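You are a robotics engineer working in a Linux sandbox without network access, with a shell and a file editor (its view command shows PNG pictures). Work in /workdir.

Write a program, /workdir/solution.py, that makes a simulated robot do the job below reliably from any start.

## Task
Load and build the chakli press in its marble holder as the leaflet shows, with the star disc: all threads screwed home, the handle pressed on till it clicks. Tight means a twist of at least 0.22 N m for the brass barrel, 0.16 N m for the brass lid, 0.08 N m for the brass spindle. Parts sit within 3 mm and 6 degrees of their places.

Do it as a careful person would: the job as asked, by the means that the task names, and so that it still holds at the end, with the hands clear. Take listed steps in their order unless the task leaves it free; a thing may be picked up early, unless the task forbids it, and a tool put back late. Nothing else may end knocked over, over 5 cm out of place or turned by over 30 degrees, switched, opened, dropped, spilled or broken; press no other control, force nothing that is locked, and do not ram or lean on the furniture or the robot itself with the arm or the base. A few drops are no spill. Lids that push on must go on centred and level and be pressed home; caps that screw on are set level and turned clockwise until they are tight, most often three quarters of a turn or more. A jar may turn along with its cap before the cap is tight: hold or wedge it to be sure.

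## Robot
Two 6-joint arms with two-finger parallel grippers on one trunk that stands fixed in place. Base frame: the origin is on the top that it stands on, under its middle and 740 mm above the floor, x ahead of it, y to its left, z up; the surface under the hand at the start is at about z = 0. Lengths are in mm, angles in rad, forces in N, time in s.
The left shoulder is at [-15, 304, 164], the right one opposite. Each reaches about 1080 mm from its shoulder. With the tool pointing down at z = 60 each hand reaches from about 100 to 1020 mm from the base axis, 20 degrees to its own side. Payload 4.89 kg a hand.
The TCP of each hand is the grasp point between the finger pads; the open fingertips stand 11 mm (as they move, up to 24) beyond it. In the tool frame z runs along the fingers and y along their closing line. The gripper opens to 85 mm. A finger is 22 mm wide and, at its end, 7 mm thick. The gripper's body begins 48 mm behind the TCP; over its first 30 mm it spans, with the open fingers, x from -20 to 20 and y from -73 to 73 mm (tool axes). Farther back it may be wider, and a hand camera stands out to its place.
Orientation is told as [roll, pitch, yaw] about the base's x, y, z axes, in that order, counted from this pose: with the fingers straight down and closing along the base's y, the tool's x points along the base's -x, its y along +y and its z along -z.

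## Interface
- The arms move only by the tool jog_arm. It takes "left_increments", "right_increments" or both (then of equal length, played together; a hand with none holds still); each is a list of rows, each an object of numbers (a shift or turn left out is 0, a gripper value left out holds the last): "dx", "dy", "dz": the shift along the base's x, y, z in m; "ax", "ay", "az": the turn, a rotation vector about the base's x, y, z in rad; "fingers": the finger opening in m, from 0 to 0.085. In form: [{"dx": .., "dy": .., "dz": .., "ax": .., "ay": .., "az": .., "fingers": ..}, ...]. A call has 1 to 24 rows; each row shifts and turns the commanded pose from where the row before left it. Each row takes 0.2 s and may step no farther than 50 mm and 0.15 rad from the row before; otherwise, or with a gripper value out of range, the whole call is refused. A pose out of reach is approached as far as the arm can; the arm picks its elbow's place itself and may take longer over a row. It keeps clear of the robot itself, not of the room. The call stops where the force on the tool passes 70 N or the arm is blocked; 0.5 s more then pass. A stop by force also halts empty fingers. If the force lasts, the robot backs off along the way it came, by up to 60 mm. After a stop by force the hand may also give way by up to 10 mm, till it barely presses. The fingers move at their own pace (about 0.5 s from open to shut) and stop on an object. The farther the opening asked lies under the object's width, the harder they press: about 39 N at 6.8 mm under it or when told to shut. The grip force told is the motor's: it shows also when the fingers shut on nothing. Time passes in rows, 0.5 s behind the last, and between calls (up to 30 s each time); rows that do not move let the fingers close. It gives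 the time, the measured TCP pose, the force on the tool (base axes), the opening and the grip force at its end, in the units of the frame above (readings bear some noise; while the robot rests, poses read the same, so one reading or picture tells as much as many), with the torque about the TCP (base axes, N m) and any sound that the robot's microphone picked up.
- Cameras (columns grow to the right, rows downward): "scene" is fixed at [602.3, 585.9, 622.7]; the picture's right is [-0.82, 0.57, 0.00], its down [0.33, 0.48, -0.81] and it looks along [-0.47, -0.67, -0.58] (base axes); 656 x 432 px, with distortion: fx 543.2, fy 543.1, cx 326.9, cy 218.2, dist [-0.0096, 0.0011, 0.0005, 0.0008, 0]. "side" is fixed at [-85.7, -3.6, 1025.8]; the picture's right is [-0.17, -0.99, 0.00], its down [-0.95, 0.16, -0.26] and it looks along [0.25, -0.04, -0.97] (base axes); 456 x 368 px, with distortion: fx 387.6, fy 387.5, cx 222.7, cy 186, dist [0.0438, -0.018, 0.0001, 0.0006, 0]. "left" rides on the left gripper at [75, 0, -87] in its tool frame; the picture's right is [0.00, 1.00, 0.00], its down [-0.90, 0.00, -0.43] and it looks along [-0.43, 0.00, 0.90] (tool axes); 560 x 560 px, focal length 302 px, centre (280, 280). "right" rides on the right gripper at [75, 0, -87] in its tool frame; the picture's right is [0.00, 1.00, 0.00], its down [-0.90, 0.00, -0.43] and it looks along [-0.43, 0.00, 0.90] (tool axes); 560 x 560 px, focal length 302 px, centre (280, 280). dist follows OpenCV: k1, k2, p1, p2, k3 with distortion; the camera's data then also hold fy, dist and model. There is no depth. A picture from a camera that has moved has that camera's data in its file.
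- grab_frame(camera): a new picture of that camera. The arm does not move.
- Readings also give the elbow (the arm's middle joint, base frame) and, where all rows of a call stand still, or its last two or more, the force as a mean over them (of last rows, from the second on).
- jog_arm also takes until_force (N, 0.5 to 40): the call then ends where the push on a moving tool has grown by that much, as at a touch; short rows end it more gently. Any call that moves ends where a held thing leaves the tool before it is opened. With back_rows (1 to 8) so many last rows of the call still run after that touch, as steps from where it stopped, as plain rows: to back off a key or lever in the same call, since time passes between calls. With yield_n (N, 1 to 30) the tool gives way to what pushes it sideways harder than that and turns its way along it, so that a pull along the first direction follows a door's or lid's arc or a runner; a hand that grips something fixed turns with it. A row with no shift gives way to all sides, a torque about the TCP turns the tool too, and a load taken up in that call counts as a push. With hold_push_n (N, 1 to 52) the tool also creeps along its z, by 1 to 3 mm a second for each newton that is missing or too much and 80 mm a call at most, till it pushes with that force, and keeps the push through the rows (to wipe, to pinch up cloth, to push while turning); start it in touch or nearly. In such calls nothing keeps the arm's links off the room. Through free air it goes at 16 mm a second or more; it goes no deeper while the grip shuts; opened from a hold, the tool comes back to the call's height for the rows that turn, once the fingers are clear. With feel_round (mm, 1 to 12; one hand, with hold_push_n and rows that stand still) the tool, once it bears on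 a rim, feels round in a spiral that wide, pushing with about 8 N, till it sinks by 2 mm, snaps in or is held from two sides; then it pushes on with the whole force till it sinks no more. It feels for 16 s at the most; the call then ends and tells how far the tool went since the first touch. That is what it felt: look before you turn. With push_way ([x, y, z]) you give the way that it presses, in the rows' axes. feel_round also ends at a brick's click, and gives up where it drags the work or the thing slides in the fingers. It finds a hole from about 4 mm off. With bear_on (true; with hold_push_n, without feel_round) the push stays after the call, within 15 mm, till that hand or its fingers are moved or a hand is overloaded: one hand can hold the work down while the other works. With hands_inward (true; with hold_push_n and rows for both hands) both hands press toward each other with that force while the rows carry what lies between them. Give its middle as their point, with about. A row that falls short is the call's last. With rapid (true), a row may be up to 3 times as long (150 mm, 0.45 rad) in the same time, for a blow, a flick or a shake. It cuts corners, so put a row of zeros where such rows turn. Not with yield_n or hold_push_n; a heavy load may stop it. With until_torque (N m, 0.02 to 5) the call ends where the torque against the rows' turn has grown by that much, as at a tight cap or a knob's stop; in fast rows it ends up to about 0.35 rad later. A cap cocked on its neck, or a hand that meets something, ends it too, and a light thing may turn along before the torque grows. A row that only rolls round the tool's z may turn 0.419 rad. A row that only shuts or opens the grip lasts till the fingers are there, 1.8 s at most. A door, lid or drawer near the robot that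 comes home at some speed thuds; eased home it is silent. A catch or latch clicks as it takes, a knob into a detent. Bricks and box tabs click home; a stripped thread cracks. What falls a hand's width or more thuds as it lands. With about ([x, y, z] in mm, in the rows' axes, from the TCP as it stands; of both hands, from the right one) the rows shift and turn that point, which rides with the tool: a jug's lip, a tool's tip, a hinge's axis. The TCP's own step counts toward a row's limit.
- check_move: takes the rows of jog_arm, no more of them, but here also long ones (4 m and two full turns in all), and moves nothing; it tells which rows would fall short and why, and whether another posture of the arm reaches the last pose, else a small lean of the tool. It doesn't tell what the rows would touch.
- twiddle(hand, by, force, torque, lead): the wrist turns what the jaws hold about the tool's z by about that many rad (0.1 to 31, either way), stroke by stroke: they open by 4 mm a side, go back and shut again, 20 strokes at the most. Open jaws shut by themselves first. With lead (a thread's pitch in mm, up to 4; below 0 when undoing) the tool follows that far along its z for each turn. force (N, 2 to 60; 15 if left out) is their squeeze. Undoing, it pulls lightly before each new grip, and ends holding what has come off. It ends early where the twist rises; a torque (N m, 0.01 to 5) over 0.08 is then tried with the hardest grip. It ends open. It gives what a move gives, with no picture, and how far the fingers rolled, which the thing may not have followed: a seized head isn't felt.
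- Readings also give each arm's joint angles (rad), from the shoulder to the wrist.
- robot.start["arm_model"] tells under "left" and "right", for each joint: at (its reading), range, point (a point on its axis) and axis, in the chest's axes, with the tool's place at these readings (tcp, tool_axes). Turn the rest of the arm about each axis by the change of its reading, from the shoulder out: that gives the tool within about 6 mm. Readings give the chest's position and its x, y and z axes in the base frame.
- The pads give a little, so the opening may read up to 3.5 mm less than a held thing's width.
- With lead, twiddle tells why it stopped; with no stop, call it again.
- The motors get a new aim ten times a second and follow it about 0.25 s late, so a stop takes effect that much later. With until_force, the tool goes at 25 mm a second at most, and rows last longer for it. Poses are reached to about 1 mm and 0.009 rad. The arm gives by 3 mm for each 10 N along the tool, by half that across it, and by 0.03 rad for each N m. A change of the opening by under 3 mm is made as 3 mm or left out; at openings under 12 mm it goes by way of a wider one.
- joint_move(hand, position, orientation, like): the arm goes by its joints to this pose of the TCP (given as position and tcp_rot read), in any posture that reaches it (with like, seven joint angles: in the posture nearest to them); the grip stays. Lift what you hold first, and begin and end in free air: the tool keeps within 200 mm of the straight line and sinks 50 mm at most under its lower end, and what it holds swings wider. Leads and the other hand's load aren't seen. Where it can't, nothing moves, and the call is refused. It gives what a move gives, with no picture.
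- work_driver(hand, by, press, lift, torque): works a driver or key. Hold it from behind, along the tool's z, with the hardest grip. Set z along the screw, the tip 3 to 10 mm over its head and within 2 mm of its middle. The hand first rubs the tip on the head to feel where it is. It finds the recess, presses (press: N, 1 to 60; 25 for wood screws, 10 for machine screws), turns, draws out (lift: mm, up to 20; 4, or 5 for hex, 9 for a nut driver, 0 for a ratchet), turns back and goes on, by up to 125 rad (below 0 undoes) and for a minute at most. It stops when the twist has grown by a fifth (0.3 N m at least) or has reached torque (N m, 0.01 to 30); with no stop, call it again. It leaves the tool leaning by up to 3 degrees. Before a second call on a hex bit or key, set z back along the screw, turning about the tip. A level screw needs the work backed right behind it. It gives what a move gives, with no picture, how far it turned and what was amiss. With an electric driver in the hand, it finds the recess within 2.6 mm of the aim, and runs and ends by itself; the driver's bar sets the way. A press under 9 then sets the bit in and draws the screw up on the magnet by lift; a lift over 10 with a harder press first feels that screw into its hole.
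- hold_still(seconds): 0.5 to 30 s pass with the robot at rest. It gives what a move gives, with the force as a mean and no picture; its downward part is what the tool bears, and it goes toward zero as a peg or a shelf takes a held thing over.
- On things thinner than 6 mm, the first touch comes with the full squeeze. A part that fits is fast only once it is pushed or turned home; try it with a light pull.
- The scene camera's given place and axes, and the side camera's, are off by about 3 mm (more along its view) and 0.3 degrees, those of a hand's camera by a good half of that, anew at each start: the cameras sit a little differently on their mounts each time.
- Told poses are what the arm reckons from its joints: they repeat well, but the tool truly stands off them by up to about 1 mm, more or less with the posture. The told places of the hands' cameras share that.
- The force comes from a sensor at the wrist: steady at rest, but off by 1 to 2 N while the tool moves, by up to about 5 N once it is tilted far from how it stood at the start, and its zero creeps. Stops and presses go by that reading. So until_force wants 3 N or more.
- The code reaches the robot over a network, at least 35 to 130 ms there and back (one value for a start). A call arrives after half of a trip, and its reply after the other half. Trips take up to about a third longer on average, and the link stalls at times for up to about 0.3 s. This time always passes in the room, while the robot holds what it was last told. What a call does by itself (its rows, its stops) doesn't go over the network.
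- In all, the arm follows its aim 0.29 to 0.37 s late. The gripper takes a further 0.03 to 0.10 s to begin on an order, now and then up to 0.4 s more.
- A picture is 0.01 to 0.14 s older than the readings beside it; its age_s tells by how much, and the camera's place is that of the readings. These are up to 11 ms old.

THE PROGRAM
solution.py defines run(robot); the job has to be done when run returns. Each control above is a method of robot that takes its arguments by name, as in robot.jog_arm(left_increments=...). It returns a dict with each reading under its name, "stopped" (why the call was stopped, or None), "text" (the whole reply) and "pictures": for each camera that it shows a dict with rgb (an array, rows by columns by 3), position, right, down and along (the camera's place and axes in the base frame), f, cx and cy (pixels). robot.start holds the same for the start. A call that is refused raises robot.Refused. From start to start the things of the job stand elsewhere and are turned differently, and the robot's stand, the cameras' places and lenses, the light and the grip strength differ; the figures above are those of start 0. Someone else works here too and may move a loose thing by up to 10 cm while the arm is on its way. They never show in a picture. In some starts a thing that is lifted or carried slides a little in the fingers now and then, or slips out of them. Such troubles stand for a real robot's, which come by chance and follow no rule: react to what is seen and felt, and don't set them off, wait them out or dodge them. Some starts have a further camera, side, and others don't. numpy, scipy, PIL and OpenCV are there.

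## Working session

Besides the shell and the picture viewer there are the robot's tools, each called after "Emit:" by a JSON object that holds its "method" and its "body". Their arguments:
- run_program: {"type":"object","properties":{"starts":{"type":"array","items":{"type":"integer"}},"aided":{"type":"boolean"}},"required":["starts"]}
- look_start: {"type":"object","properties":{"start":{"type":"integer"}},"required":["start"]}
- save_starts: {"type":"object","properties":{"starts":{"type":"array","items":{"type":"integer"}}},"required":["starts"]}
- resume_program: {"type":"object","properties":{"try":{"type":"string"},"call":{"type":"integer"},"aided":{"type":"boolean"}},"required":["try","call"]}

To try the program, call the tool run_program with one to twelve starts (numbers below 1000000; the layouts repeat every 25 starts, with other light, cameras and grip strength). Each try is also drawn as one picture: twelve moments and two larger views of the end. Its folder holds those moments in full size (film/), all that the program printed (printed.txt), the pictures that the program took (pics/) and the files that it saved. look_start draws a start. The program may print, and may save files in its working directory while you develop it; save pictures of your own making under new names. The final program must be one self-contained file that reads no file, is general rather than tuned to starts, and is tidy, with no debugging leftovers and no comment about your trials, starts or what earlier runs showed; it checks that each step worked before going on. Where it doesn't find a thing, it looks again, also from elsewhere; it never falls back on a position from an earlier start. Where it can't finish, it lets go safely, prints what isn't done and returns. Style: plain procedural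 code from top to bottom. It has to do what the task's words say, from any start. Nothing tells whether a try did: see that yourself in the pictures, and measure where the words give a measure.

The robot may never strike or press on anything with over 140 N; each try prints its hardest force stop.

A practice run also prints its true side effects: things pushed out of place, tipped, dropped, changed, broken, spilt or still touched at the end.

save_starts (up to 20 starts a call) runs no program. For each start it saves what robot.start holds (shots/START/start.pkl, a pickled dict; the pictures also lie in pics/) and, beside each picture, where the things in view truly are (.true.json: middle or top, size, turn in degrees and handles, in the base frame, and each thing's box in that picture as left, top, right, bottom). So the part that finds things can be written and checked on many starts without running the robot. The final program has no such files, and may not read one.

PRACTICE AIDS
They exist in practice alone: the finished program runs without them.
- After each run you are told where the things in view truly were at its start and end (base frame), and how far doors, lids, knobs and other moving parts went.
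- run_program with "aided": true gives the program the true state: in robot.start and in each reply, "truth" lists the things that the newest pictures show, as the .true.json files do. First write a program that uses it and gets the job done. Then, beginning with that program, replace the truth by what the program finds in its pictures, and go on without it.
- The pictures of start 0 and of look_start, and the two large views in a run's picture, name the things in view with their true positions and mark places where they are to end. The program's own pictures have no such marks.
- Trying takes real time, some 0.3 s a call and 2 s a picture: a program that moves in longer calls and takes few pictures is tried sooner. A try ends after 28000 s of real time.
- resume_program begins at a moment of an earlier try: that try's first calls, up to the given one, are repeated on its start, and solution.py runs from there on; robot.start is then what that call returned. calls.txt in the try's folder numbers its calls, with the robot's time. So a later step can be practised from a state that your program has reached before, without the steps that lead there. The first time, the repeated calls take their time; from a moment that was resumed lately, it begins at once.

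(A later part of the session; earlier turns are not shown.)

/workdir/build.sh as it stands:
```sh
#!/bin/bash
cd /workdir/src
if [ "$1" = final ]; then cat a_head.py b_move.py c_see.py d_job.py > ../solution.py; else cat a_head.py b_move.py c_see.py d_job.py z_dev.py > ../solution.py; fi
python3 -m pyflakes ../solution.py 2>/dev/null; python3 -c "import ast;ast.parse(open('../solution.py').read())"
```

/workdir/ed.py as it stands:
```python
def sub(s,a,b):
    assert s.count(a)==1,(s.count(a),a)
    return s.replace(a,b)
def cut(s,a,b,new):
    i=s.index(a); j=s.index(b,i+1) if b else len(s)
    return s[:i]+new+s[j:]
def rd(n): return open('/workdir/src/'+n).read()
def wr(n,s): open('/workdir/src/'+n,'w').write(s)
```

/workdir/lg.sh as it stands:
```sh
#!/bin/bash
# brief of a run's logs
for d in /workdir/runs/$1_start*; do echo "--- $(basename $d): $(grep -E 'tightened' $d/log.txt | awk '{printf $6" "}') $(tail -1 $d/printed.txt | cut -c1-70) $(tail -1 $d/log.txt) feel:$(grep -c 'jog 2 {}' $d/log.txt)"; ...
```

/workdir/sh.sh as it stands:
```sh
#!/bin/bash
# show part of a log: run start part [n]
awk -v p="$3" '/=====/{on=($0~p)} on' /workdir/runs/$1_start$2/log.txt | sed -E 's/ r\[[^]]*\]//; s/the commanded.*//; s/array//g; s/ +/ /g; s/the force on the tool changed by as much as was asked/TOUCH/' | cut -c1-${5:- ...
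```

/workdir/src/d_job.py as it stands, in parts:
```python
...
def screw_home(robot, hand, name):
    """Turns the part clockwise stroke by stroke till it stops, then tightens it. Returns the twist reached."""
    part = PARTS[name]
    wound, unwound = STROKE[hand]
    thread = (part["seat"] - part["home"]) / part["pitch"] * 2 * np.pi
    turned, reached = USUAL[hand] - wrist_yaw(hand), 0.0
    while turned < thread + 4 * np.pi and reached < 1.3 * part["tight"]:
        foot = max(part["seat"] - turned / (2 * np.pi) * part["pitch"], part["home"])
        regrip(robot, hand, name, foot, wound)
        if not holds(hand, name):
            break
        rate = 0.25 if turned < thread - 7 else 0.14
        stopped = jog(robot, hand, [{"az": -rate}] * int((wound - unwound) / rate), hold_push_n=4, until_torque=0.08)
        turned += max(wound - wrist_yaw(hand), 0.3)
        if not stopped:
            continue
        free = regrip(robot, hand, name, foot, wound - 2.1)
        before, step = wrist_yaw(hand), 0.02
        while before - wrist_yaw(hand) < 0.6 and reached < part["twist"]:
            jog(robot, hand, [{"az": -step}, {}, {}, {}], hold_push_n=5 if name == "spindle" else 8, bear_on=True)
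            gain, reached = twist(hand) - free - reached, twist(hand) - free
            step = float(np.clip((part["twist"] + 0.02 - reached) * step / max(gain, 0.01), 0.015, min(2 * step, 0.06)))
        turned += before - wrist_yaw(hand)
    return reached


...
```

```bash
cd /workdir && for p in ring barrel lid spindle; do ./sh.sh 033 40 $p 90 190 | grep -E "start_thread|set_in|sink|jog|regrip|PRINT" ; echo; done
```

```text
[35] sink False to 34.0 p[246.3, 268.9, 34.4] F[-0.5, 0.5, 0.2] T[-0.07, -0.08, 0.02] w68.0 g0.1
[47] jog 14 {'dz': -0.0009} p[185.3, 6.8, 51.6] F[0.1, -0.4, 0.1] T[-0.03, -0.02, 0.0] w54.0 g37.3 TOUCH; 
[47] sink True to 43.1 p[185.3, 6.8, 51.6] F[0.1, -0.4, 0.1] T[-0.03, -0.02, 0.0] w54.0 g37.3
[48] jog 8 {} p[184.5, 6.6, 50.4] F[-0.6, 1.4, 4.2] T[-0.11, 0.01, -0.02] w54.0 g36.8 None 
[49] jog 8 {} p[183.6, 5.3, 44.1] F[0.2, -0.8, 0.3] T[-0.04, -0.06, -0.03] w54.0 g37.0 it sank and bears again, or is held from two sides; 
[50] jog 8 {} p[183.3, 5.6, 44.1] F[2.0, 1.7, 4.9] T[-0.07, 0.01, 0.0] w54.0 g36.4 None 
[50] set_in True foot [183.4 5.96 13.7 ] axis [185.19 6.93] [183.4 5.96]
[55] jog 18 {'dz': -0.001} p[183.5, 6.3, 54.0] F[0.1, 0.1, 0.4] T[-0.03, 0.03, 0.01] w44.8 g0.2 TOUCH; 
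[55] sink True to 50.3 p[183.5, 6.3, 54.0] F[0.1, 0.1, 0.4] T[-0.03, 0.03, 0.01] w44.8 g0.2
[55] PRINT ring: fingertips came down to 32.2 mm, its top belongs at 32 mm

[104] sink False to 80.0 p[248.1, 182.2, 79.7] F[-0.2, 0.5, -0.1] T[-0.07, -0.03, 0.03] w61.6 g0.1
[116] jog 14 {'dz': -0.001} p[184.7, 6.1, 106.9] F[0.1, -0.2, -2.2] T[0.04, 0.01, 0.03] w44.8 g36.4 TOUCH; 
[116] sink True to 98.4 p[184.7, 6.1, 106.9] F[0.1, -0.2, -2.2] T[0.04, 0.01, 0.03] w44.8 g36.4
[117] jog 8 {} p[184.0, 6.0, 100.7] F[1.5, -1.6, 4.8] T[-0.06, -0.01, 0.03] w44.8 g36.4 None 
[118] jog 23 {'az': -0.14} p[184.0, 4.9, 100.0] F[0.1, -2.5, 0.6] T[-0.16, -0.02, 0.05] w44.8 g36.6 None 
[119] start_thread True weight -2.1 p[184.0, 4.9, 100.0] F[0.5, 0.5, -3.5] T[-0.05, 0.04, 0.01] w44.8 g36.6
[119] set_in True foot [183.85 4.97 24.1 ] axis [184.79 5.45] [184.79 5.45]
[124] regrip free 0.01 p[185.1, 5.4, 100.4] F[-0.6, 0.7, -0.3] T[-0.1, -0.07, 0.0] w44.5 g36.5
[125] jog 21 {'az': -0.25} p[184.6, 5.7, 99.1] F[-2.6, 1.3, 5.1] T[-0.17, 0.06, 0.05] w44.5 g36.7 None 
[131] regrip free -0.01 p[184.4, 6.1, 98.3] F[0.7, 0.2, -0.1] T[-0.09, 0.06, 0.01] w44.8 g36.4
[132] jog 21 {'az': -0.25} p[184.5, 6.3, 96.5] F[-2.6, -0.3, 2.6] T[-0.15, 0.08, 0.04] w44.8 g36.9 None 
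[138] regrip free -0.01 p[184.6, 4.4, 97.3] F[-1.6, 0.0, 2.4] T[-0.08, -0.02, -0.02] w44.8 g38.0
[139] jog 24 {'az': -0.14} p[184.6, 4.5, 96.1] F[-0.4, -0.5, 2.3] T[0.0, 0.03, 0.02] w44.8 g36.3 None 
[140] jog 14 {'az': -0.14} p[183.8, 5.0, 95.5] F[-0.7, 0.6, -0.1] T[0.0, -0.01, -0.19] w44.5 g36.7 the torque grew by the amount asked; 
[146] regrip free 0.01 p[184.0, 6.0, 97.1] F[-0.5, 0.5, -0.4] T[-0.04, -0.06, -0.01] w44.8 g36.6
[147] jog 4 {'az': -0.02} p[184.1, 6.2, 97.0] F[-1.3, 2.1, 7.2] T[-0.13, 0.0, 0.06] w44.8 g36.7 None 
[148] jog 4 {'az': -0.04} p[184.1, 6.2, 97.0] F[-1.8, -2.7, 10.2] T[-0.03, 0.01, 0.13] w44.8 g36.6 None 
[149] jog 4 {'az': -0.06} p[184.0, 6.2, 96.9] F[-2.2, -2.5, 7.8] T[-0.05, 0.07, 0.39] w44.8 g36.9 None 
[150] PRINT barrel: tightened with 0.38 N m
[154] jog 18 {'dz': -0.001} p[185.3, 5.2, 126.9] F[0.1, 0.1, 0.2] T[0.0, 0.02, 0.01] w36.4 g0.2 TOUCH; 
[154] sink True to 123.3 p[185.3, 5.2, 126.9] F[0.1, 0.1, 0.2] T[0.0, 0.02, 0.01] w36.4 g0.2
[154] PRINT barrel: fingertips came down to 104.1 mm, its top belongs at 104 mm

[256] sink False to 27.0 p[175.6, -260.3, 26.7] F[0.2, -0.1, 0.4] T[0.03, 0.03, 0.01] w67.1 g0.0
[269] jog 11 {'dz': -0.0009} p[185.4, 5.2, 126.6] F[0.6, 0.2, 0.7] T[-0.01, 0.11, 0.0] w52.7 g37.1 TOUCH; 
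[269] sink True to 120.4 p[185.4, 5.2, 126.6] F[0.6, 0.2, 0.7] T[-0.01, 0.11, 0.0] w52.7 g37.1
[270] jog 8 {} p[185.5, 5.1, 126.4] F[-0.5, -1.9, 5.0] T[-0.15, 0.12, 0.07] w52.7 g36.2 None 
[271] jog 8 {} p[183.2, 3.5, 122.4] F[0.2, -1.6, 6.3] T[0.04, 0.17, 0.03] w52.7 g36.4 None 
[272] jog 8 {} p[183.2, 3.6, 122.4] F[1.6, -0.9, 4.2] T[-0.02, 0.09, 0.0] w52.7 g36.5 None 
[273] jog 16 {'az': -0.14} p[182.9, 5.6, 121.4] F[0.3, 2.5, 0.6] T[0.22, -0.02, 0.05] w52.7 g35.9 None 
[274] start_thread True weight -1.1 p[182.9, 4.7, 121.9] F[0.3, 1.8, -3.1] T[0.07, 0.05, -0.01] w52.7 g36.6
[274] set_in True foot [182.91 4.47 99. ] axis [185.21 4.45] [183.46 3.7 ]
[280] regrip free 0.0 p[182.9, 3.4, 122.7] F[2.4, -1.3, 2.4] T[-0.09, -0.04, 0.0] w52.0 g37.2
[281] jog 21 {'az': -0.25} p[183.3, 3.5, 120.9] F[2.9, -0.4, 5.1] T[0.16, 0.01, 0.04] w52.0 g37.0 None 
[286] regrip free 0.0 p[183.3, 3.5, 121.3] F[0.0, 0.6, 0.1] T[-0.05, 0.07, 0.01] w52.7 g36.8
[287] jog 21 {'az': -0.25} p[183.7, 3.6, 119.6] F[3.1, 1.1, 5.4] T[0.06, 0.08, 0.04] w52.7 g36.1 None 
[293] regrip free -0.01 p[183.3, 3.1, 118.8] F[0.1, 0.5, -0.3] T[0.0, 0.04, 0.0] w52.7 g36.4
[294] jog 24 {'az': -0.14} p[183.4, 3.3, 118.2] F[2.2, 3.9, 3.8] T[0.07, 0.04, 0.04] w52.7 g36.5 None 
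[295] jog 14 {'az': -0.14} p[184.1, 2.7, 117.5] F[3.1, 0.4, 2.3] T[0.1, -0.03, 0.04] w52.7 g36.9 None 
[300] regrip free 0.0 p[183.6, 3.5, 117.4] F[0.1, -0.2, 0.6] T[0.06, -0.04, 0.01] w52.7 g36.8
[301] jog 24 {'az': -0.14} p[183.5, 3.7, 117.2] F[0.8, 0.7, 0.0] T[0.04, 0.04, -0.09] w52.7 g36.6 the torque grew by the amount asked; 
[306] regrip free 0.01 p[183.6, 3.9, 117.3] F[0.5, 1.8, -0.2] T[0.01, 0.06, 0.01] w52.0 g36.0
[307] jog 4 {'az': -0.02} p[183.9, 3.8, 116.9] F[-0.8, 3.0, 8.2] T[0.02, 0.08, 0.09] w52.0 g37.2 None 
[308] jog 4 {'az': -0.04} p[184.0, 3.7, 116.9] F[2.0, 2.9, 6.7] T[0.04, 0.09, 0.17] w52.0 g36.2 None 
[309] jog 4 {'az': -0.06} p[183.9, 3.6, 116.9] F[2.3, 2.3, 8.1] T[0.12, 0.11, 0.2] w52.0 g36.9 None 
[310] jog 4 {'az': -0.06} p[183.9, 3.7, 116.9] F[1.6, 3.3, 7.3] T[-0.01, 0.03, 0.22] w52.0 g36.9 None 
[311] jog 4 {'az': -0.06} p[183.9, 3.7, 116.9] F[1.7, 2.9, 7.8] T[0.05, 0.06, 0.24] w52.0 g37.0 None 
[312] jog 4 {'az': -0.06} p[184.0, 3.8, 116.9] F[-1.1, 2.6, 7.9] T[0.08, 0.07, 0.25] w52.0 g36.9 None 
[313] jog 4 {'az': -0.06} p[183.9, 3.8, 116.8] F[-1.2, 2.7, 8.6] T[0.07, 0.07, 0.26] w52.0 g36.6 None 
[314] jog 4 {'az': -0.06} p[183.7, 4.0, 116.8] F[-1.2, 1.6, 6.1] T[0.08, 0.03, 0.5] w52.0 g36.5 None 
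[315] PRINT lid: tightened with 0.49 N m
[319] jog 19 {'dz': -0.001} p[183.8, 3.5, 142.3] F[0.6, 0.4, 1.0] T[-0.02, 0.09, 0.01] w0.0 g27.3 TOUCH; 
[319] sink True to 138.5 p[183.8, 3.5, 142.3] F[0.6, 0.4, 1.0] T[-0.02, 0.09, 0.01] w0.0 g27.3
[319] PRINT lid: fingertips came down to 118.3 mm, its top belongs at 118 mm

[337] sink False to 80.0 p[255.7, -265.7, 80.3] F[0.3, -0.8, 0.4] T[0.14, 0.05, 0.0] w44.5 g0.0
[348] jog 11 {'dz': -0.0009} p[185.2, 2.6, 190.6] F[0.5, 0.9, 0.0] T[-0.09, 0.06, 0.01] w25.9 g36.5 TOUCH; 
[348] sink True to 187.9 p[185.2, 2.6, 190.6] F[0.5, 0.9, 0.0] T[-0.09, 0.06, 0.01] w25.9 g36.5
[349] jog 16 {'az': -0.14} p[184.5, 4.9, 189.8] F[-2.5, -0.4, 3.3] T[-0.1, 0.32, 0.01] w25.9 g37.2 None 
[351] start_thread True weight -0.9 p[184.5, 4.4, 189.9] F[-1.0, -1.2, -3.1] T[-0.1, 0.42, 0.0] w25.9 g37.1
[351] set_in True foot [184.92 3.49 113.5 ] axis [184.98 4.14] [184.98 4.14]
[356] regrip free 0.0 p[184.8, 3.9, 189.6] F[-0.2, 0.1, 0.2] T[-0.04, 0.1, 0.0] w25.6 g36.5
[357] jog 21 {'az': -0.25} p[184.8, 4.0, 187.5] F[-1.5, -0.1, 3.0] T[0.04, 0.21, 0.03] w25.6 g36.6 None 
[362] regrip free 0.0 p[184.7, 3.6, 187.8] F[-0.9, 0.4, 0.7] T[-0.04, -0.04, -0.01] w25.6 g36.5
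[363] jog 21 {'az': -0.25} p[185.1, 3.8, 185.4] F[-1.7, -0.8, 2.8] T[0.13, 0.18, 0.02] w25.6 g36.4 None 
[369] regrip free 0.0 p[184.7, 3.3, 185.4] F[-0.1, -0.2, 0.6] T[0.03, 0.1, 0.01] w25.6 g36.9
[370] jog 21 {'az': -0.25} p[184.9, 3.5, 182.9] F[-0.1, 0.5, 3.6] T[0.01, 0.15, 0.01] w25.6 g37.0 None 
[375] regrip free -0.01 p[185.0, 3.6, 182.8] F[-1.0, -0.3, 0.4] T[0.04, -0.02, 0.0] w25.6 g36.7
[376] jog 21 {'az': -0.25} p[184.8, 3.7, 180.5] F[-1.8, 0.2, 3.2] T[0.02, 0.27, 0.01] w25.6 g37.2 None 
[381] regrip free -0.02 p[185.1, 3.9, 181.1] F[-1.1, -0.3, 0.6] T[0.04, -0.03, -0.01] w25.6 g37.1
[382] jog 24 {'az': -0.14} p[184.7, 4.1, 180.5] F[-0.6, -0.7, -0.1] T[0.08, -0.02, -0.11] w25.2 g36.6 the torque grew by the amount asked; 
[387] regrip free -0.01 p[184.7, 3.4, 181.0] F[0.1, -1.3, 0.7] T[0.1, 0.09, -0.03] w25.2 g36.7
[388] jog 4 {'az': -0.02} p[184.7, 3.3, 181.0] F[-0.5, -0.1, 5.6] T[0.15, 0.1, 0.1] w25.2 g37.1 None 
[389] jog 4 {'az': -0.015} p[184.7, 3.4, 181.0] F[-0.3, 0.6, 5.6] T[0.08, 0.1, 0.09] w25.2 g36.5 None 
[390] jog 4 {'az': -0.03} p[184.7, 3.3, 181.0] F[-0.4, 0.1, 5.3] T[0.15, 0.12, 0.12] w25.2 g36.7 None 
[391] jog 4 {'az': -0.06} p[184.7, 3.3, 180.9] F[0.1, 0.5, 5.6] T[0.07, 0.2, 0.14] w25.2 g37.3 None 
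[392] jog 4 {'az': -0.06} p[184.7, 3.4, 180.9] F[-0.1, -0.2, 3.3] T[0.09, 0.12, 0.13] w25.2 g36.6 None 
[393] jog 4 {'az': -0.06} p[184.6, 3.4, 180.9] F[-0.4, 0.3, 6.0] T[0.11, 0.14, 0.13] w25.2 g37.2 None 
[394] jog 4 {'az': -0.06} p[184.4, 3.5, 180.9] F[-1.1, 0.3, 5.4] T[0.1, 0.08, 0.44] w25.2 g37.0 None 
[395] PRINT spindle: tightened with 0.45 N m
[399] jog 18 {'dz': -0.001} p[185.0, 3.6, 210.1] F[0.0, 0.3, 0.6] T[0.02, 0.02, 0.01] w0.0 g20.4 TOUCH; 
[399] sink True to 206.5 p[185.0, 3.6, 210.1] F[0.0, 0.3, 0.6] T[0.02, 0.02, 0.01] w0.0 g20.4
[399] PRINT spindle: fingertips came down to 186.1 mm, its top belongs at 186 mm
```

```bash
cd /workdir && python3 - <<'E'
from ed import *
s=rd('d_job.py')
s=sub(s,"0.015, min(2 * step, 0.06)))","0.015, min(2 * step, 0.04)))")
wr('d_job.py',s)
E
sed -i "s/feel:\$(grep -c 'jog 2 {}' \$d\/log.txt)/feel:\$(grep -c 'jog 8 {}' \$d\/log.txt)/" lg.sh; ./build.sh; grep -h start_thread runs/033*/log.txt | sed -E 's/ r\[[^]]*\]//; s/T\[.*//' 
```

```text
[116]  start_thread True weight -1.9 p[151.7, -10.6, 99.9] F[-0.4, 0.3, -3.8] 
[271]  start_thread True weight -0.6 p[151.9, -9.6, 123.3] F[-1.8, 0.9, -2.4] 
[347]  start_thread True weight -0.2 p[151.9, -9.6, 188.8] F[-2.0, 0.2, -3.2] 
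[119]  start_thread True weight -2.2 p[143.7, 15.7, 100.2] F[-2.5, -0.1, -4.0] 
[269]  start_thread True weight -1.0 p[143.3, 15.8, 122.3] F[-1.0, -0.7, -3.6] 
[344]  start_thread True weight -1.3 p[144.2, 14.9, 189.2] F[-0.3, 0.8, -3.7] 
[115]  start_thread True weight -2.0 p[178.3, 10.2, 101.0] F[-0.1, -1.1, -3.4] 
[266]  start_thread True weight -0.7 p[178.2, 8.3, 122.3] F[0.6, 0.0, -6.0] 
[341]  start_thread True weight -0.1 p[177.1, 7.6, 188.9] F[1.3, 0.7, -2.2] 
[119]  start_thread True weight -2.1 p[184.0, 4.9, 100.0] F[0.5, 0.5, -3.5] 
[274]  start_thread True weight -1.1 p[182.9, 4.7, 121.9] F[0.3, 1.8, -3.1] 
[351]  start_thread True weight -0.9 p[184.5, 4.4, 189.9] F[-1.0, -1.2, -3.1] 
```

Emit:
{"method": "run_program", "body": {"starts": [41,42,43,44,45,46,47,48,49,50,51,52], "aided": true}}

```text
start 41: the program ran to its end; ended at 702 s after 485 calls; force stops 0; side effects: none; picture: runs/034_start41/film.png
truly, at the start (base frame, mm): marble holder middle [151.0, -13.0, 11.0], turned -72.0 degrees; brass ring middle [181.0, 266.0, 13.0], turned -88.0 degrees; star disc middle [74.0, 221.0, 15.0], turned -88.0 degrees; chilled dough log middle [209.0, -179.0, 32.0], turned -95.0 degrees; brass piston middle [133.0, -172.0, 16.0], turned -95.0 degrees; brass barrel middle [184.0, 179.0, 47.0], turned -88.0 degrees; brass lid middle [122.0, -262.0, 16.0], turned -95.0 degrees; brass spindle middle [202.0, -271.0, 45.0], turned -95.0 degrees; wooden handle middle [51.0, -214.0, 13.0], turned -95.0 degrees; press leaflet middle [433.0, 8.0, 133.0], turned -90.0 degrees; spindle tray middle [131.0, -220.0, 13.0], turned -95.0 degrees
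truly, at the end (base frame, mm): marble holder middle [152.0, -14.0, 11.0], turned -72.0 degrees; brass ring middle [152.0, -14.0, 23.0], turned -75.0 degrees; star disc middle [152.0, -14.0, 18.0], turned -92.0 degrees; chilled dough log middle [152.0, -14.0, 47.0], turned -96.0 degrees; brass piston middle [152.0, -14.0, 87.0], turned -102.0 degrees; brass barrel middle [152.0, -14.0, 61.0], turned -97.0 degrees; brass lid middle [152.0, -14.0, 106.0], turned -137.0 degrees; brass spindle middle [152.0, -14.0, 145.0], turned -95.0 degrees; wooden handle middle [152.0, -14.0, 183.0], turned -72.0 degrees; press leaflet middle [433.0, 8.0, 133.0], turned -90.0 degrees; ribbon disc middle [51.0, 165.0, 15.0], turned -88.0 degrees; spindle tray middle [131.0, -220.0, 13.0], turned -95.0 degrees; disc tray middle [121.0, 222.0, 7.0], turned -88.0 degrees; sev disc middle [47.0, 275.0, 15.0], turned -88.0 degrees
The press is loaded and built.

start 42: the program ran to its end; ended at 691 s after 439 calls; force stops 0; side effects: none; picture: runs/034_start42/film.png
truly, at the start (base frame, mm): marble holder middle [169.0, 6.0, 11.0], turned -84.0 degrees; brass ring middle [237.0, 263.0, 13.0], turned -95.0 degrees; star disc middle [124.0, 231.0, 15.0], turned -95.0 degrees; chilled dough log middle [261.0, -200.0, 32.0], turned -96.0 degrees; brass piston middle [184.0, -192.0, 16.0], turned -96.0 degrees; brass barrel middle [229.0, 177.0, 47.0], turned -95.0 degrees; brass lid middle [171.0, -281.0, 16.0], turned -96.0 degrees; brass spindle middle [250.0, -293.0, 45.0], turned -96.0 degrees; wooden handle middle [101.0, -231.0, 13.0], turned -96.0 degrees; press leaflet middle [484.0, 4.0, 133.0], turned -87.0 degrees; spindle tray middle [181.0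, -240.0, 13.0], turned -96.0 degrees
truly, at the end (base frame, mm): marble holder middle [169.0, 6.0, 11.0], turned -85.0 degrees; brass ring middle [169.0, 7.0, 23.0], turned -86.0 degrees; star disc middle [168.0, 7.0, 18.0], turned -97.0 degrees; chilled dough log middle [170.0, 7.0, 47.0], turned -99.0 degrees; brass piston middle [170.0, 6.0, 87.0], turned -100.0 degrees; brass barrel middle [169.0, 7.0, 61.0], turned -107.0 degrees; brass lid middle [169.0, 7.0, 106.0], turned -140.0 degrees; brass spindle middle [169.0, 7.0, 145.0], turned -96.0 degrees; wooden handle middle [169.0, 7.0, 183.0], turned -76.0 degrees; ribbon disc middle [95.0, 178.0, 15.0], turned -95.0 degrees; disc tray middle [171.0, 227.0, 7.0], turned -95.0 degrees; press leaflet middle [484.0, 4.0, 133.0], turned -87.0 degrees; spindle tray middle [181.0, -240.0, 13.0], turned -96.0 degrees; sev disc middle [104.0, 288.0, 15.0], turned -95.0 degrees
The press is loaded and built.

start 43: the program ran to its end; ended at 695 s after 450 calls; force stops 0; side effects: none; picture: runs/034_start43/film.png
truly, at the start (base frame, mm): marble holder middle [182.0, -21.0, 11.0], turned -72.0 degrees; brass ring middle [244.0, 263.0, 13.0], turned -96.0 degrees; star disc middle [132.0, 232.0, 15.0], turned -96.0 degrees; chilled dough log middle [260.0, -189.0, 32.0], turned -88.0 degrees; brass piston middle [183.0, -192.0, 16.0], turned -88.0 degrees; brass barrel middle [236.0, 177.0, 47.0], turned -96.0 degrees; brass lid middle [183.0, -282.0, 16.0], turned -88.0 degrees; brass spindle middle [263.0, -282.0, 45.0], turned -88.0 degrees; wooden handle middle [107.0, -242.0, 13.0], turned -88.0 degrees; press leaflet middle [480.0, 0.0, 133.0], turned -86.0 degrees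; spindle tray middle [187.0, -240.0, 13.0], turned -88.0 degrees
truly, at the end (base frame, mm): marble holder middle [183.0, -21.0, 11.0], turned -72.0 degrees; brass ring middle [183.0, -21.0, 23.0], turned -73.0 degrees; star disc middle [182.0, -21.0, 18.0], turned -100.0 degrees; chilled dough log middle [184.0, -21.0, 47.0], turned -87.0 degrees; brass piston middle [184.0, -21.0, 87.0], turned -86.0 degrees; brass barrel middle [183.0, -21.0, 61.0], turned -106.0 degrees; brass lid middle [183.0, -21.0, 106.0], turned -46.0 degrees; brass spindle middle [183.0, -21.0, 145.0], turned -87.0 degrees; wooden handle middle [183.0, -21.0, 183.0], turned -72.0 degrees; ribbon disc middle [101.0, 180.0, 15.0], turned -96.0 degrees; press leaflet middle [480.0, 0.0, 133.0], turned -86.0 degrees; spindle tray middle [187.0, -240.0, 13.0], turned -88.0 degrees; disc tray middle [178.0, 228.0, 7.0], turned -96.0 degrees; sev disc middle [112.0, 289.0, 15.0], turned -96.0 degrees
The press is loaded and built.

start 44: the program ran to its end; ended at 758 s after 523 calls; force stops 0; side effects: none; picture: runs/034_start44/film.png
truly, at the start (base frame, mm): marble holder middle [200.0, -11.0, 11.0], turned -129.0 degrees; brass ring middle [242.0, 270.0, 13.0], turned -88.0 degrees; star disc middle [135.0, 224.0, 15.0], turned -88.0 degrees; chilled dough log middle [259.0, -188.0, 32.0], turned -94.0 degrees; brass piston middle [182.0, -183.0, 16.0], turned -94.0 degrees; brass barrel middle [246.0, 183.0, 47.0], turned -88.0 degrees; brass lid middle [174.0, -273.0, 16.0], turned -94.0 degrees; brass spindle middle [253.0, -281.0, 45.0], turned -94.0 degrees; wooden handle middle [101.0, -226.0, 13.0], turned -94.0 degrees; press leaflet middle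 [463.0, -4.0, 133.0], turned -91.0 degrees; spindle tray middle [181.0, -231.0, 13.0], turned -94.0 degrees
truly, at the end (base frame, mm): marble holder middle [201.0, -11.0, 11.0], turned -129.0 degrees; brass ring middle [201.0, -10.0, 23.0], turned -70.0 degrees; star disc middle [202.0, -10.0, 18.0], turned -89.0 degrees; chilled dough log middle [202.0, -11.0, 47.0], turned -94.0 degrees; brass piston middle [202.0, -10.0, 87.0], turned -95.0 degrees; brass barrel middle [201.0, -10.0, 61.0], turned -94.0 degrees; brass lid middle [201.0, -10.0, 106.0], turned -130.0 degrees; brass spindle middle [201.0, -10.0, 145.0], turned -93.0 degrees; wooden handle middle [201.0, -10.0, 183.0], turned -69.0 degrees; press leaflet middle [463.0, -4.0, 133.0], turned -91.0 degrees; ribbon disc middle [112.0, 168.0, 15.0], turned -88.0 degrees; spindle tray middle [181.0, -231.0, 13.0], turned -94.0 degrees; disc tray middle [182.0, 226.0, 7.0], turned -88.0 degrees; sev disc middle [108.0, 278.0, 15.0], turned -88.0 degrees
The press is loaded and built.

start 45: the program ran to its end; ended at 662 s after 447 calls; force stops 0; side effects: none; picture: runs/034_start45/film.png
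truly, at the start (base frame, mm): marble holder middle [172.0, 21.0, 11.0], turned -109.0 degrees; brass ring middle [225.0, 263.0, 13.0], turned -90.0 degrees; star disc middle [116.0, 220.0, 15.0], turned -90.0 degrees; chilled dough log middle [267.0, -184.0, 32.0], turned -89.0 degrees; brass piston middle [190.0, -185.0, 16.0], turned -89.0 degrees; brass barrel middle [225.0, 176.0, 47.0], turned -90.0 degrees; brass lid middle [188.0, -275.0, 16.0], turned -89.0 degrees; brass spindle middle [268.0, -277.0, 45.0], turned -89.0 degrees; wooden handle middle [112.0, -234.0, 13.0], turned -89.0 degrees; press leaflet middle [474.0, 1.0, 133.0], turned -84.0 degrees; spindle tray middle [192.0, -233.0, 13.0], turned -89.0 degrees
truly, at the end (base frame, mm): marble holder middle [171.0, 21.0, 11.0], turned -109.0 degrees; brass ring middle [171.0, 21.0, 23.0], turned -111.0 degrees; star disc middle [172.0, 21.0, 18.0], turned -91.0 degrees; chilled dough log middle [171.0, 20.0, 47.0], turned -89.0 degrees; brass piston middle [171.0, 20.0, 87.0], turned -88.0 degrees; brass barrel middle [171.0, 21.0, 61.0], turned -103.0 degrees; brass lid middle [171.0, 21.0, 106.0], turned -51.0 degrees; brass spindle middle [171.0, 21.0, 145.0], turned -90.0 degrees; wooden handle middle [171.0, 21.0, 183.0], turned -110.0 degrees; ribbon disc middle [91.0, 165.0, 15.0], turned -90.0 degrees; disc tray middle [163.0, 220.0, 7.0], turned -90.0 degrees; press leaflet middle [474.0, 1.0, 133.0], turned -84.0 degrees; sev disc middle [91.0, 275.0, 15.0], turned -90.0 degrees; spindle tray middle [192.0, -233.0, 13.0], turned -89.0 degrees
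The press is loaded and built.

start 46: the program ran to its end; ended at 733 s after 500 calls; force stops 0; side effects: none; picture: runs/034_start46/film.png
truly, at the start (base frame, mm): marble holder middle [151.0, -4.0, 11.0], turned -112.0 degrees; brass ring middle [186.0, 275.0, 13.0], turned -87.0 degrees; star disc middle [80.0, 226.0, 15.0], turned -87.0 degrees; chilled dough log middle [218.0, -202.0, 32.0], turned -103.0 degrees; brass piston middle [143.0, -185.0, 16.0], turned -103.0 degrees; brass barrel middle [192.0, 188.0, 47.0], turned -87.0 degrees; brass lid middle [120.0, -272.0, 16.0], turned -103.0 degrees; brass spindle middle [197.0, -293.0, 45.0], turned -103.0 degrees; wooden handle middle [56.0, -214.0, 13.0], turned -103.0 degrees; press leaflet middle [420.0, 27.0, 133.0], turned -88.0 degrees; spindle tray middle [134.0, -232.0, 13.0], turned -103.0 degrees
truly, at the end (base frame, mm): marble holder middle [152.0, -5.0, 11.0], turned -112.0 degrees; brass ring middle [152.0, -5.0, 23.0], turned -114.0 degrees; star disc middle [152.0, -5.0, 18.0], turned -87.0 degrees; chilled dough log middle [151.0, -5.0, 47.0], turned -100.0 degrees; brass piston middle [153.0, -5.0, 87.0], turned -102.0 degrees; brass barrel middle [152.0, -5.0, 61.0], turned -98.0 degrees; brass lid middle [152.0, -5.0, 106.0], turned -145.0 degrees; brass spindle middle [152.0, -5.0, 145.0], turned -103.0 degrees; wooden handle middle [152.0, -5.0, 183.0], turned -112.0 degrees; press leaflet middle [420.0, 27.0, 133.0], turned -88.0 degrees; ribbon disc middle [59.0, 170.0, 15.0], turned -87.0 degrees; spindle tray middle [134.0, -232.0, 13.0], turned -103.0 degrees; disc tray middle [127.0, 229.0, 7.0], turned -87.0 degrees; sev disc middle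 [52.0, 279.0, 15.0], turned -87.0 degrees
The press is loaded and built.

start 47: the program ran to its end; ended at 690 s after 444 calls; force stops 0; side effects: none; picture: runs/034_start47/film.png
truly, at the start (base frame, mm): marble holder middle [147.0, 28.0, 11.0], turned -107.0 degrees; brass ring middle [180.0, 269.0, 13.0], turned -90.0 degrees; star disc middle [71.0, 227.0, 15.0], turned -90.0 degrees; chilled dough log middle [218.0, -184.0, 32.0], turned -98.0 degrees; brass piston middle [142.0, -173.0, 16.0], turned -98.0 degrees; brass barrel middle [180.0, 182.0, 47.0], turned -90.0 degrees; brass lid middle [126.0, -261.0, 16.0], turned -98.0 degrees; brass spindle middle [204.0, -276.0, 45.0], turned -98.0 degrees; wooden handle middle [57.0, -209.0, 13.0], turned -98.0 degrees; press leaflet middle [424.0, -17.0, 133.0], turned -86.0 degrees; spindle tray middle [137.0, -220.0, 13.0], turned -98.0 degrees
truly, at the end (base frame, mm): marble holder middle [147.0, 27.0, 11.0], turned -107.0 degrees; brass ring middle [148.0, 27.0, 23.0], turned -109.0 degrees; star disc middle [148.0, 26.0, 18.0], turned -92.0 degrees; chilled dough log middle [147.0, 26.0, 47.0], turned -101.0 degrees; brass piston middle [148.0, 27.0, 87.0], turned -100.0 degrees; brass barrel middle [147.0, 27.0, 61.0], turned -101.0 degrees; brass lid middle [147.0, 27.0, 106.0], turned -138.0 degrees; brass spindle middle [147.0, 27.0, 145.0], turned -98.0 degrees; wooden handle middle [147.0, 27.0, 183.0], turned -107.0 degrees; ribbon disc middle [46.0, 172.0, 15.0], turned -90.0 degrees; press leaflet middle [424.0, -17.0, 133.0], turned -86.0 degrees; disc tray middle [118.0, 227.0, 7.0], turned -90.0 degrees; spindle tray middle [137.0, -221.0, 13.0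], turned -98.0 degrees; sev disc middle [46.0, 282.0, 15.0], turned -90.0 degrees
The press is loaded and built.

start 48: the program ran to its end; ended at 708 s after 490 calls; force stops 0; side effects: none; picture: runs/034_start48/film.png
truly, at the start (base frame, mm): marble holder middle [152.0, 13.0, 11.0], turned -65.0 degrees; brass ring middle [180.0, 269.0, 13.0], turned -90.0 degrees; star disc middle [71.0, 227.0, 15.0], turned -90.0 degrees; chilled dough log middle [219.0, -185.0, 32.0], turned -90.0 degrees; brass piston middle [142.0, -185.0, 16.0], turned -90.0 degrees; brass barrel middle [180.0, 182.0, 47.0], turned -90.0 degrees; brass lid middle [139.0, -275.0, 16.0], turned -90.0 degrees; brass spindle middle [219.0, -278.0, 45.0], turned -90.0 degrees; wooden handle middle [64.0, -233.0, 13.0], turned -90.0 degrees; press leaflet middle [411.0, 2.0, 133.0], turned -88.0 degrees; spindle tray middle [144.0, -233.0, 13.0], turned -90.0 degrees
truly, at the end (base frame, mm): marble holder middle [151.0, 13.0, 11.0], turned -66.0 degrees; brass ring middle [151.0, 13.0, 23.0], turned -68.0 degrees; star disc middle [153.0, 13.0, 18.0], turned -100.0 degrees; chilled dough log middle [150.0, 13.0, 47.0], turned -90.0 degrees; brass piston middle [151.0, 12.0, 87.0], turned -83.0 degrees; brass barrel middle [151.0, 13.0, 61.0], turned -102.0 degrees; brass lid middle [151.0, 13.0, 106.0], turned -53.0 degrees; brass spindle middle [151.0, 13.0, 145.0], turned -90.0 degrees; wooden handle middle [151.0, 13.0, 183.0], turned -65.0 degrees; press leaflet middle [411.0, 2.0, 133.0], turned -88.0 degrees; ribbon disc middle [46.0, 172.0, 15.0], turned -90.0 degrees; disc tray middle [118.0, 227.0, 7.0], turned -90.0 degrees; spindle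 tray middle [144.0, -233.0, 13.0], turned -90.0 degrees; sev disc middle [46.0, 282.0, 15.0], turned -90.0 degrees
The press is loaded and built.

start 49: the program ran to its end; ended at 677 s after 441 calls; force stops 0; side effects: none; picture: runs/034_start49/film.png
truly, at the start (base frame, mm): marble holder middle [178.0, 7.0, 11.0], turned -104.0 degrees; brass ring middle [221.0, 272.0, 13.0], turned -91.0 degrees; star disc middle [111.0, 231.0, 15.0], turned -91.0 degrees; chilled dough log middle [250.0, -195.0, 32.0], turned -93.0 degrees; brass piston middle [173.0, -191.0, 16.0], turned -93.0 degrees; brass barrel middle [220.0, 185.0, 47.0], turned -91.0 degrees; brass lid middle [166.0, -281.0, 16.0], turned -93.0 degrees; brass spindle middle [245.0, -288.0, 45.0], turned -93.0 degrees; wooden handle middle [93.0, -235.0, 13.0], turned -93.0 degrees; press leaflet middle [458.0, 16.0, 133.0], turned -87.0 degrees; spindle tray middle [173.0, -239.0, 13.0], turned -93.0 degrees
truly, at the end (base frame, mm): marble holder middle [178.0, 6.0, 11.0], turned -105.0 degrees; brass ring middle [179.0, 6.0, 23.0], turned -106.0 degrees; star disc middle [179.0, 6.0, 18.0], turned -93.0 degrees; chilled dough log middle [178.0, 5.0, 47.0], turned -93.0 degrees; brass piston middle [178.0, 5.0, 87.0], turned -94.0 degrees; brass barrel middle [179.0, 6.0, 61.0], turned -101.0 degrees; brass lid middle [179.0, 6.0, 106.0], turned -150.0 degrees; brass spindle middle [179.0, 6.0, 145.0], turned -92.0 degrees; wooden handle middle [179.0, 6.0, 183.0], turned -104.0 degrees; ribbon disc middle [86.0, 176.0, 15.0], turned -91.0 degrees; press leaflet middle [458.0, 16.0, 133.0], turned -87.0 degrees; disc tray middle [158.0, 231.0, 7.0],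 turned -91.0 degrees; spindle tray middle [173.0, -239.0, 13.0], turned -93.0 degrees; sev disc middle [87.0, 286.0, 15.0], turned -91.0 degrees
The press is loaded and built.

start 50: the program ran to its end; ended at 269 s after 203 calls; force stops 0; side effects: none; picture: runs/034_start50/film.png
truly, at the start (base frame, mm): marble holder middle [182.0, 2.0, 11.0], turned -83.0 degrees; brass ring middle [239.0, 269.0, 13.0], turned -90.0 degrees; star disc middle [130.0, 227.0, 15.0], turned -90.0 degrees; chilled dough log middle [248.0, -195.0, 32.0], turned -92.0 degrees; brass piston middle [171.0, -192.0, 16.0], turned -92.0 degrees; brass barrel middle [239.0, 182.0, 47.0], turned -90.0 degrees; brass lid middle [164.0, -282.0, 16.0], turned -92.0 degrees; brass spindle middle [244.0, -288.0, 45.0], turned -92.0 degrees; wooden handle middle [91.0, -237.0, 13.0], turned -92.0 degrees; press leaflet middle [483.0, -21.0, 133.0], turned -96.0 degrees; spindle tray middle [171.0, -240.0, 13.0], turned -92.0 degrees
truly, at the end (base frame, mm): marble holder middle [182.0, 2.0, 11.0], turned -83.0 degrees; brass ring middle [182.0, 3.0, 23.0], turned -82.0 degrees; star disc middle [182.0, 3.0, 18.0], turned -82.0 degrees; chilled dough log middle [248.0, -195.0, 32.0], turned -92.0 degrees; brass piston middle [171.0, -192.0, 16.0], turned -92.0 degrees; brass barrel middle [122.0, 84.0, 22.0], turned -77.0 degrees; brass lid middle [164.0, -282.0, 16.0], turned -92.0 degrees; brass spindle middle [244.0, -288.0, 45.0], turned -92.0 degrees; wooden handle middle [91.0, -237.0, 13.0], turned -92.0 degrees; ribbon disc middle [105.0, 172.0, 15.0], turned -90.0 degrees; disc tray middle [177.0, 227.0, 7.0], turned -90.0 degrees; sev disc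 middle [105.0, 282.0, 15.0], turned -90.0 degrees; press leaflet middle [483.0, -21.0, 133.0], turned -96.0 degrees; spindle tray middle [171.0, -240.0, 13.0], turned -92.0 degrees
Stopped at the barrel: it could not be found or gripped. Not done: barrel, dough, piston, lid, spindle, handle.

start 51: the program ran to its end; ended at 669 s after 432 calls; force stops 0; side effects: none; picture: runs/034_start51/film.png
truly, at the start (base frame, mm): marble holder middle [189.0, -9.0, 11.0], turned -58.0 degrees; brass ring middle [241.0, 273.0, 13.0], turned -88.0 degrees; star disc middle [133.0, 227.0, 15.0], turned -88.0 degrees; chilled dough log middle [260.0, -174.0, 32.0], turned -92.0 degrees; brass piston middle [183.0, -171.0, 16.0], turned -92.0 degrees; brass barrel middle [244.0, 186.0, 47.0], turned -88.0 degrees; brass lid middle [176.0, -261.0, 16.0], turned -92.0 degrees; brass spindle middle [256.0, -267.0, 45.0], turned -92.0 degrees; wooden handle middle [103.0, -216.0, 13.0], turned -92.0 degrees; press leaflet middle [455.0, 19.0, 133.0], turned -94.0 degrees; spindle tray middle [183.0, -219.0, 13.0], turned -92.0 degrees
truly, at the end (base frame, mm): marble holder middle [190.0, -9.0, 11.0], turned -58.0 degrees; brass ring middle [190.0, -9.0, 23.0], turned -120.0 degrees; star disc middle [188.0, -8.0, 18.0], turned -92.0 degrees; chilled dough log middle [190.0, -9.0, 47.0], turned -93.0 degrees; brass piston middle [189.0, -8.0, 87.0], turned -94.0 degrees; brass barrel middle [190.0, -9.0, 61.0], turned -101.0 degrees; brass lid middle [190.0, -9.0, 106.0], turned -134.0 degrees; brass spindle middle [190.0, -9.0, 145.0], turned -92.0 degrees; wooden handle middle [190.0, -9.0, 183.0], turned -118.0 degrees; press leaflet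 middle [455.0, 19.0, 133.0], turned -94.0 degrees; ribbon disc middle [111.0, 171.0, 15.0], turned -88.0 degrees; spindle tray middle [183.0, -219.0, 13.0], turned -92.0 degrees; disc tray middle [180.0, 229.0, 7.0], turned -88.0 degrees; sev disc middle [106.0, 281.0, 15.0], turned -88.0 degrees
The press is loaded and built.

start 52: the program ran to its end; ended at 677 s after 437 calls; force stops 0; side effects: none; picture: runs/034_start52/film.png
truly, at the start (base frame, mm): marble holder middle [173.0, 17.0, 11.0], turned -101.0 degrees; brass ring middle [223.0, 288.0, 13.0], turned -97.0 degrees; star disc middle [110.0, 260.0, 15.0], turned -97.0 degrees; chilled dough log middle [264.0, -184.0, 32.0], turned -92.0 degrees; brass piston middle [187.0, -181.0, 16.0], turned -92.0 degrees; brass barrel middle [212.0, 202.0, 47.0], turned -97.0 degrees; brass lid middle [181.0, -271.0, 16.0], turned -92.0 degrees; brass spindle middle [261.0, -277.0, 45.0], turned -92.0 degrees; wooden handle middle [108.0, -226.0, 13.0], turned -92.0 degrees; press leaflet middle [442.0, -11.0, 133.0], turned -90.0 degrees; spindle tray middle [187.0, -229.0, 13.0], turned -92.0 degrees
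truly, at the end (base frame, mm): marble holder middle [173.0, 16.0, 11.0], turned -101.0 degrees; brass ring middle [173.0, 16.0, 23.0], turned -102.0 degrees; star disc middle [174.0, 16.0, 18.0], turned -102.0 degrees; chilled dough log middle [172.0, 15.0, 47.0], turned -92.0 degrees; brass piston middle [173.0, 15.0, 87.0], turned -92.0 degrees; brass barrel middle [173.0, 16.0, 61.0], turned -109.0 degrees; brass lid middle [173.0, 16.0, 106.0], turned -133.0 degrees; brass spindle middle [173.0, 16.0, 145.0], turned -92.0 degrees; wooden handle middle [173.0, 16.0, 183.0], turned -101.0 degrees; press leaflet middle [442.0, -11.0, 133.0], turned -90.0 degrees; ribbon disc middle [78.0, 208.0, 15.0], turned -97.0 degrees; disc tray middle [156.0, 254.0, 7.0], turned -97.0 degrees; spindle tray middle [187.0, -229.0, 13.0], turned -92.0 degrees; sev disc middle [92.0, 318.0, 15.0], turned -97.0 degrees
The press is loaded and built.
```

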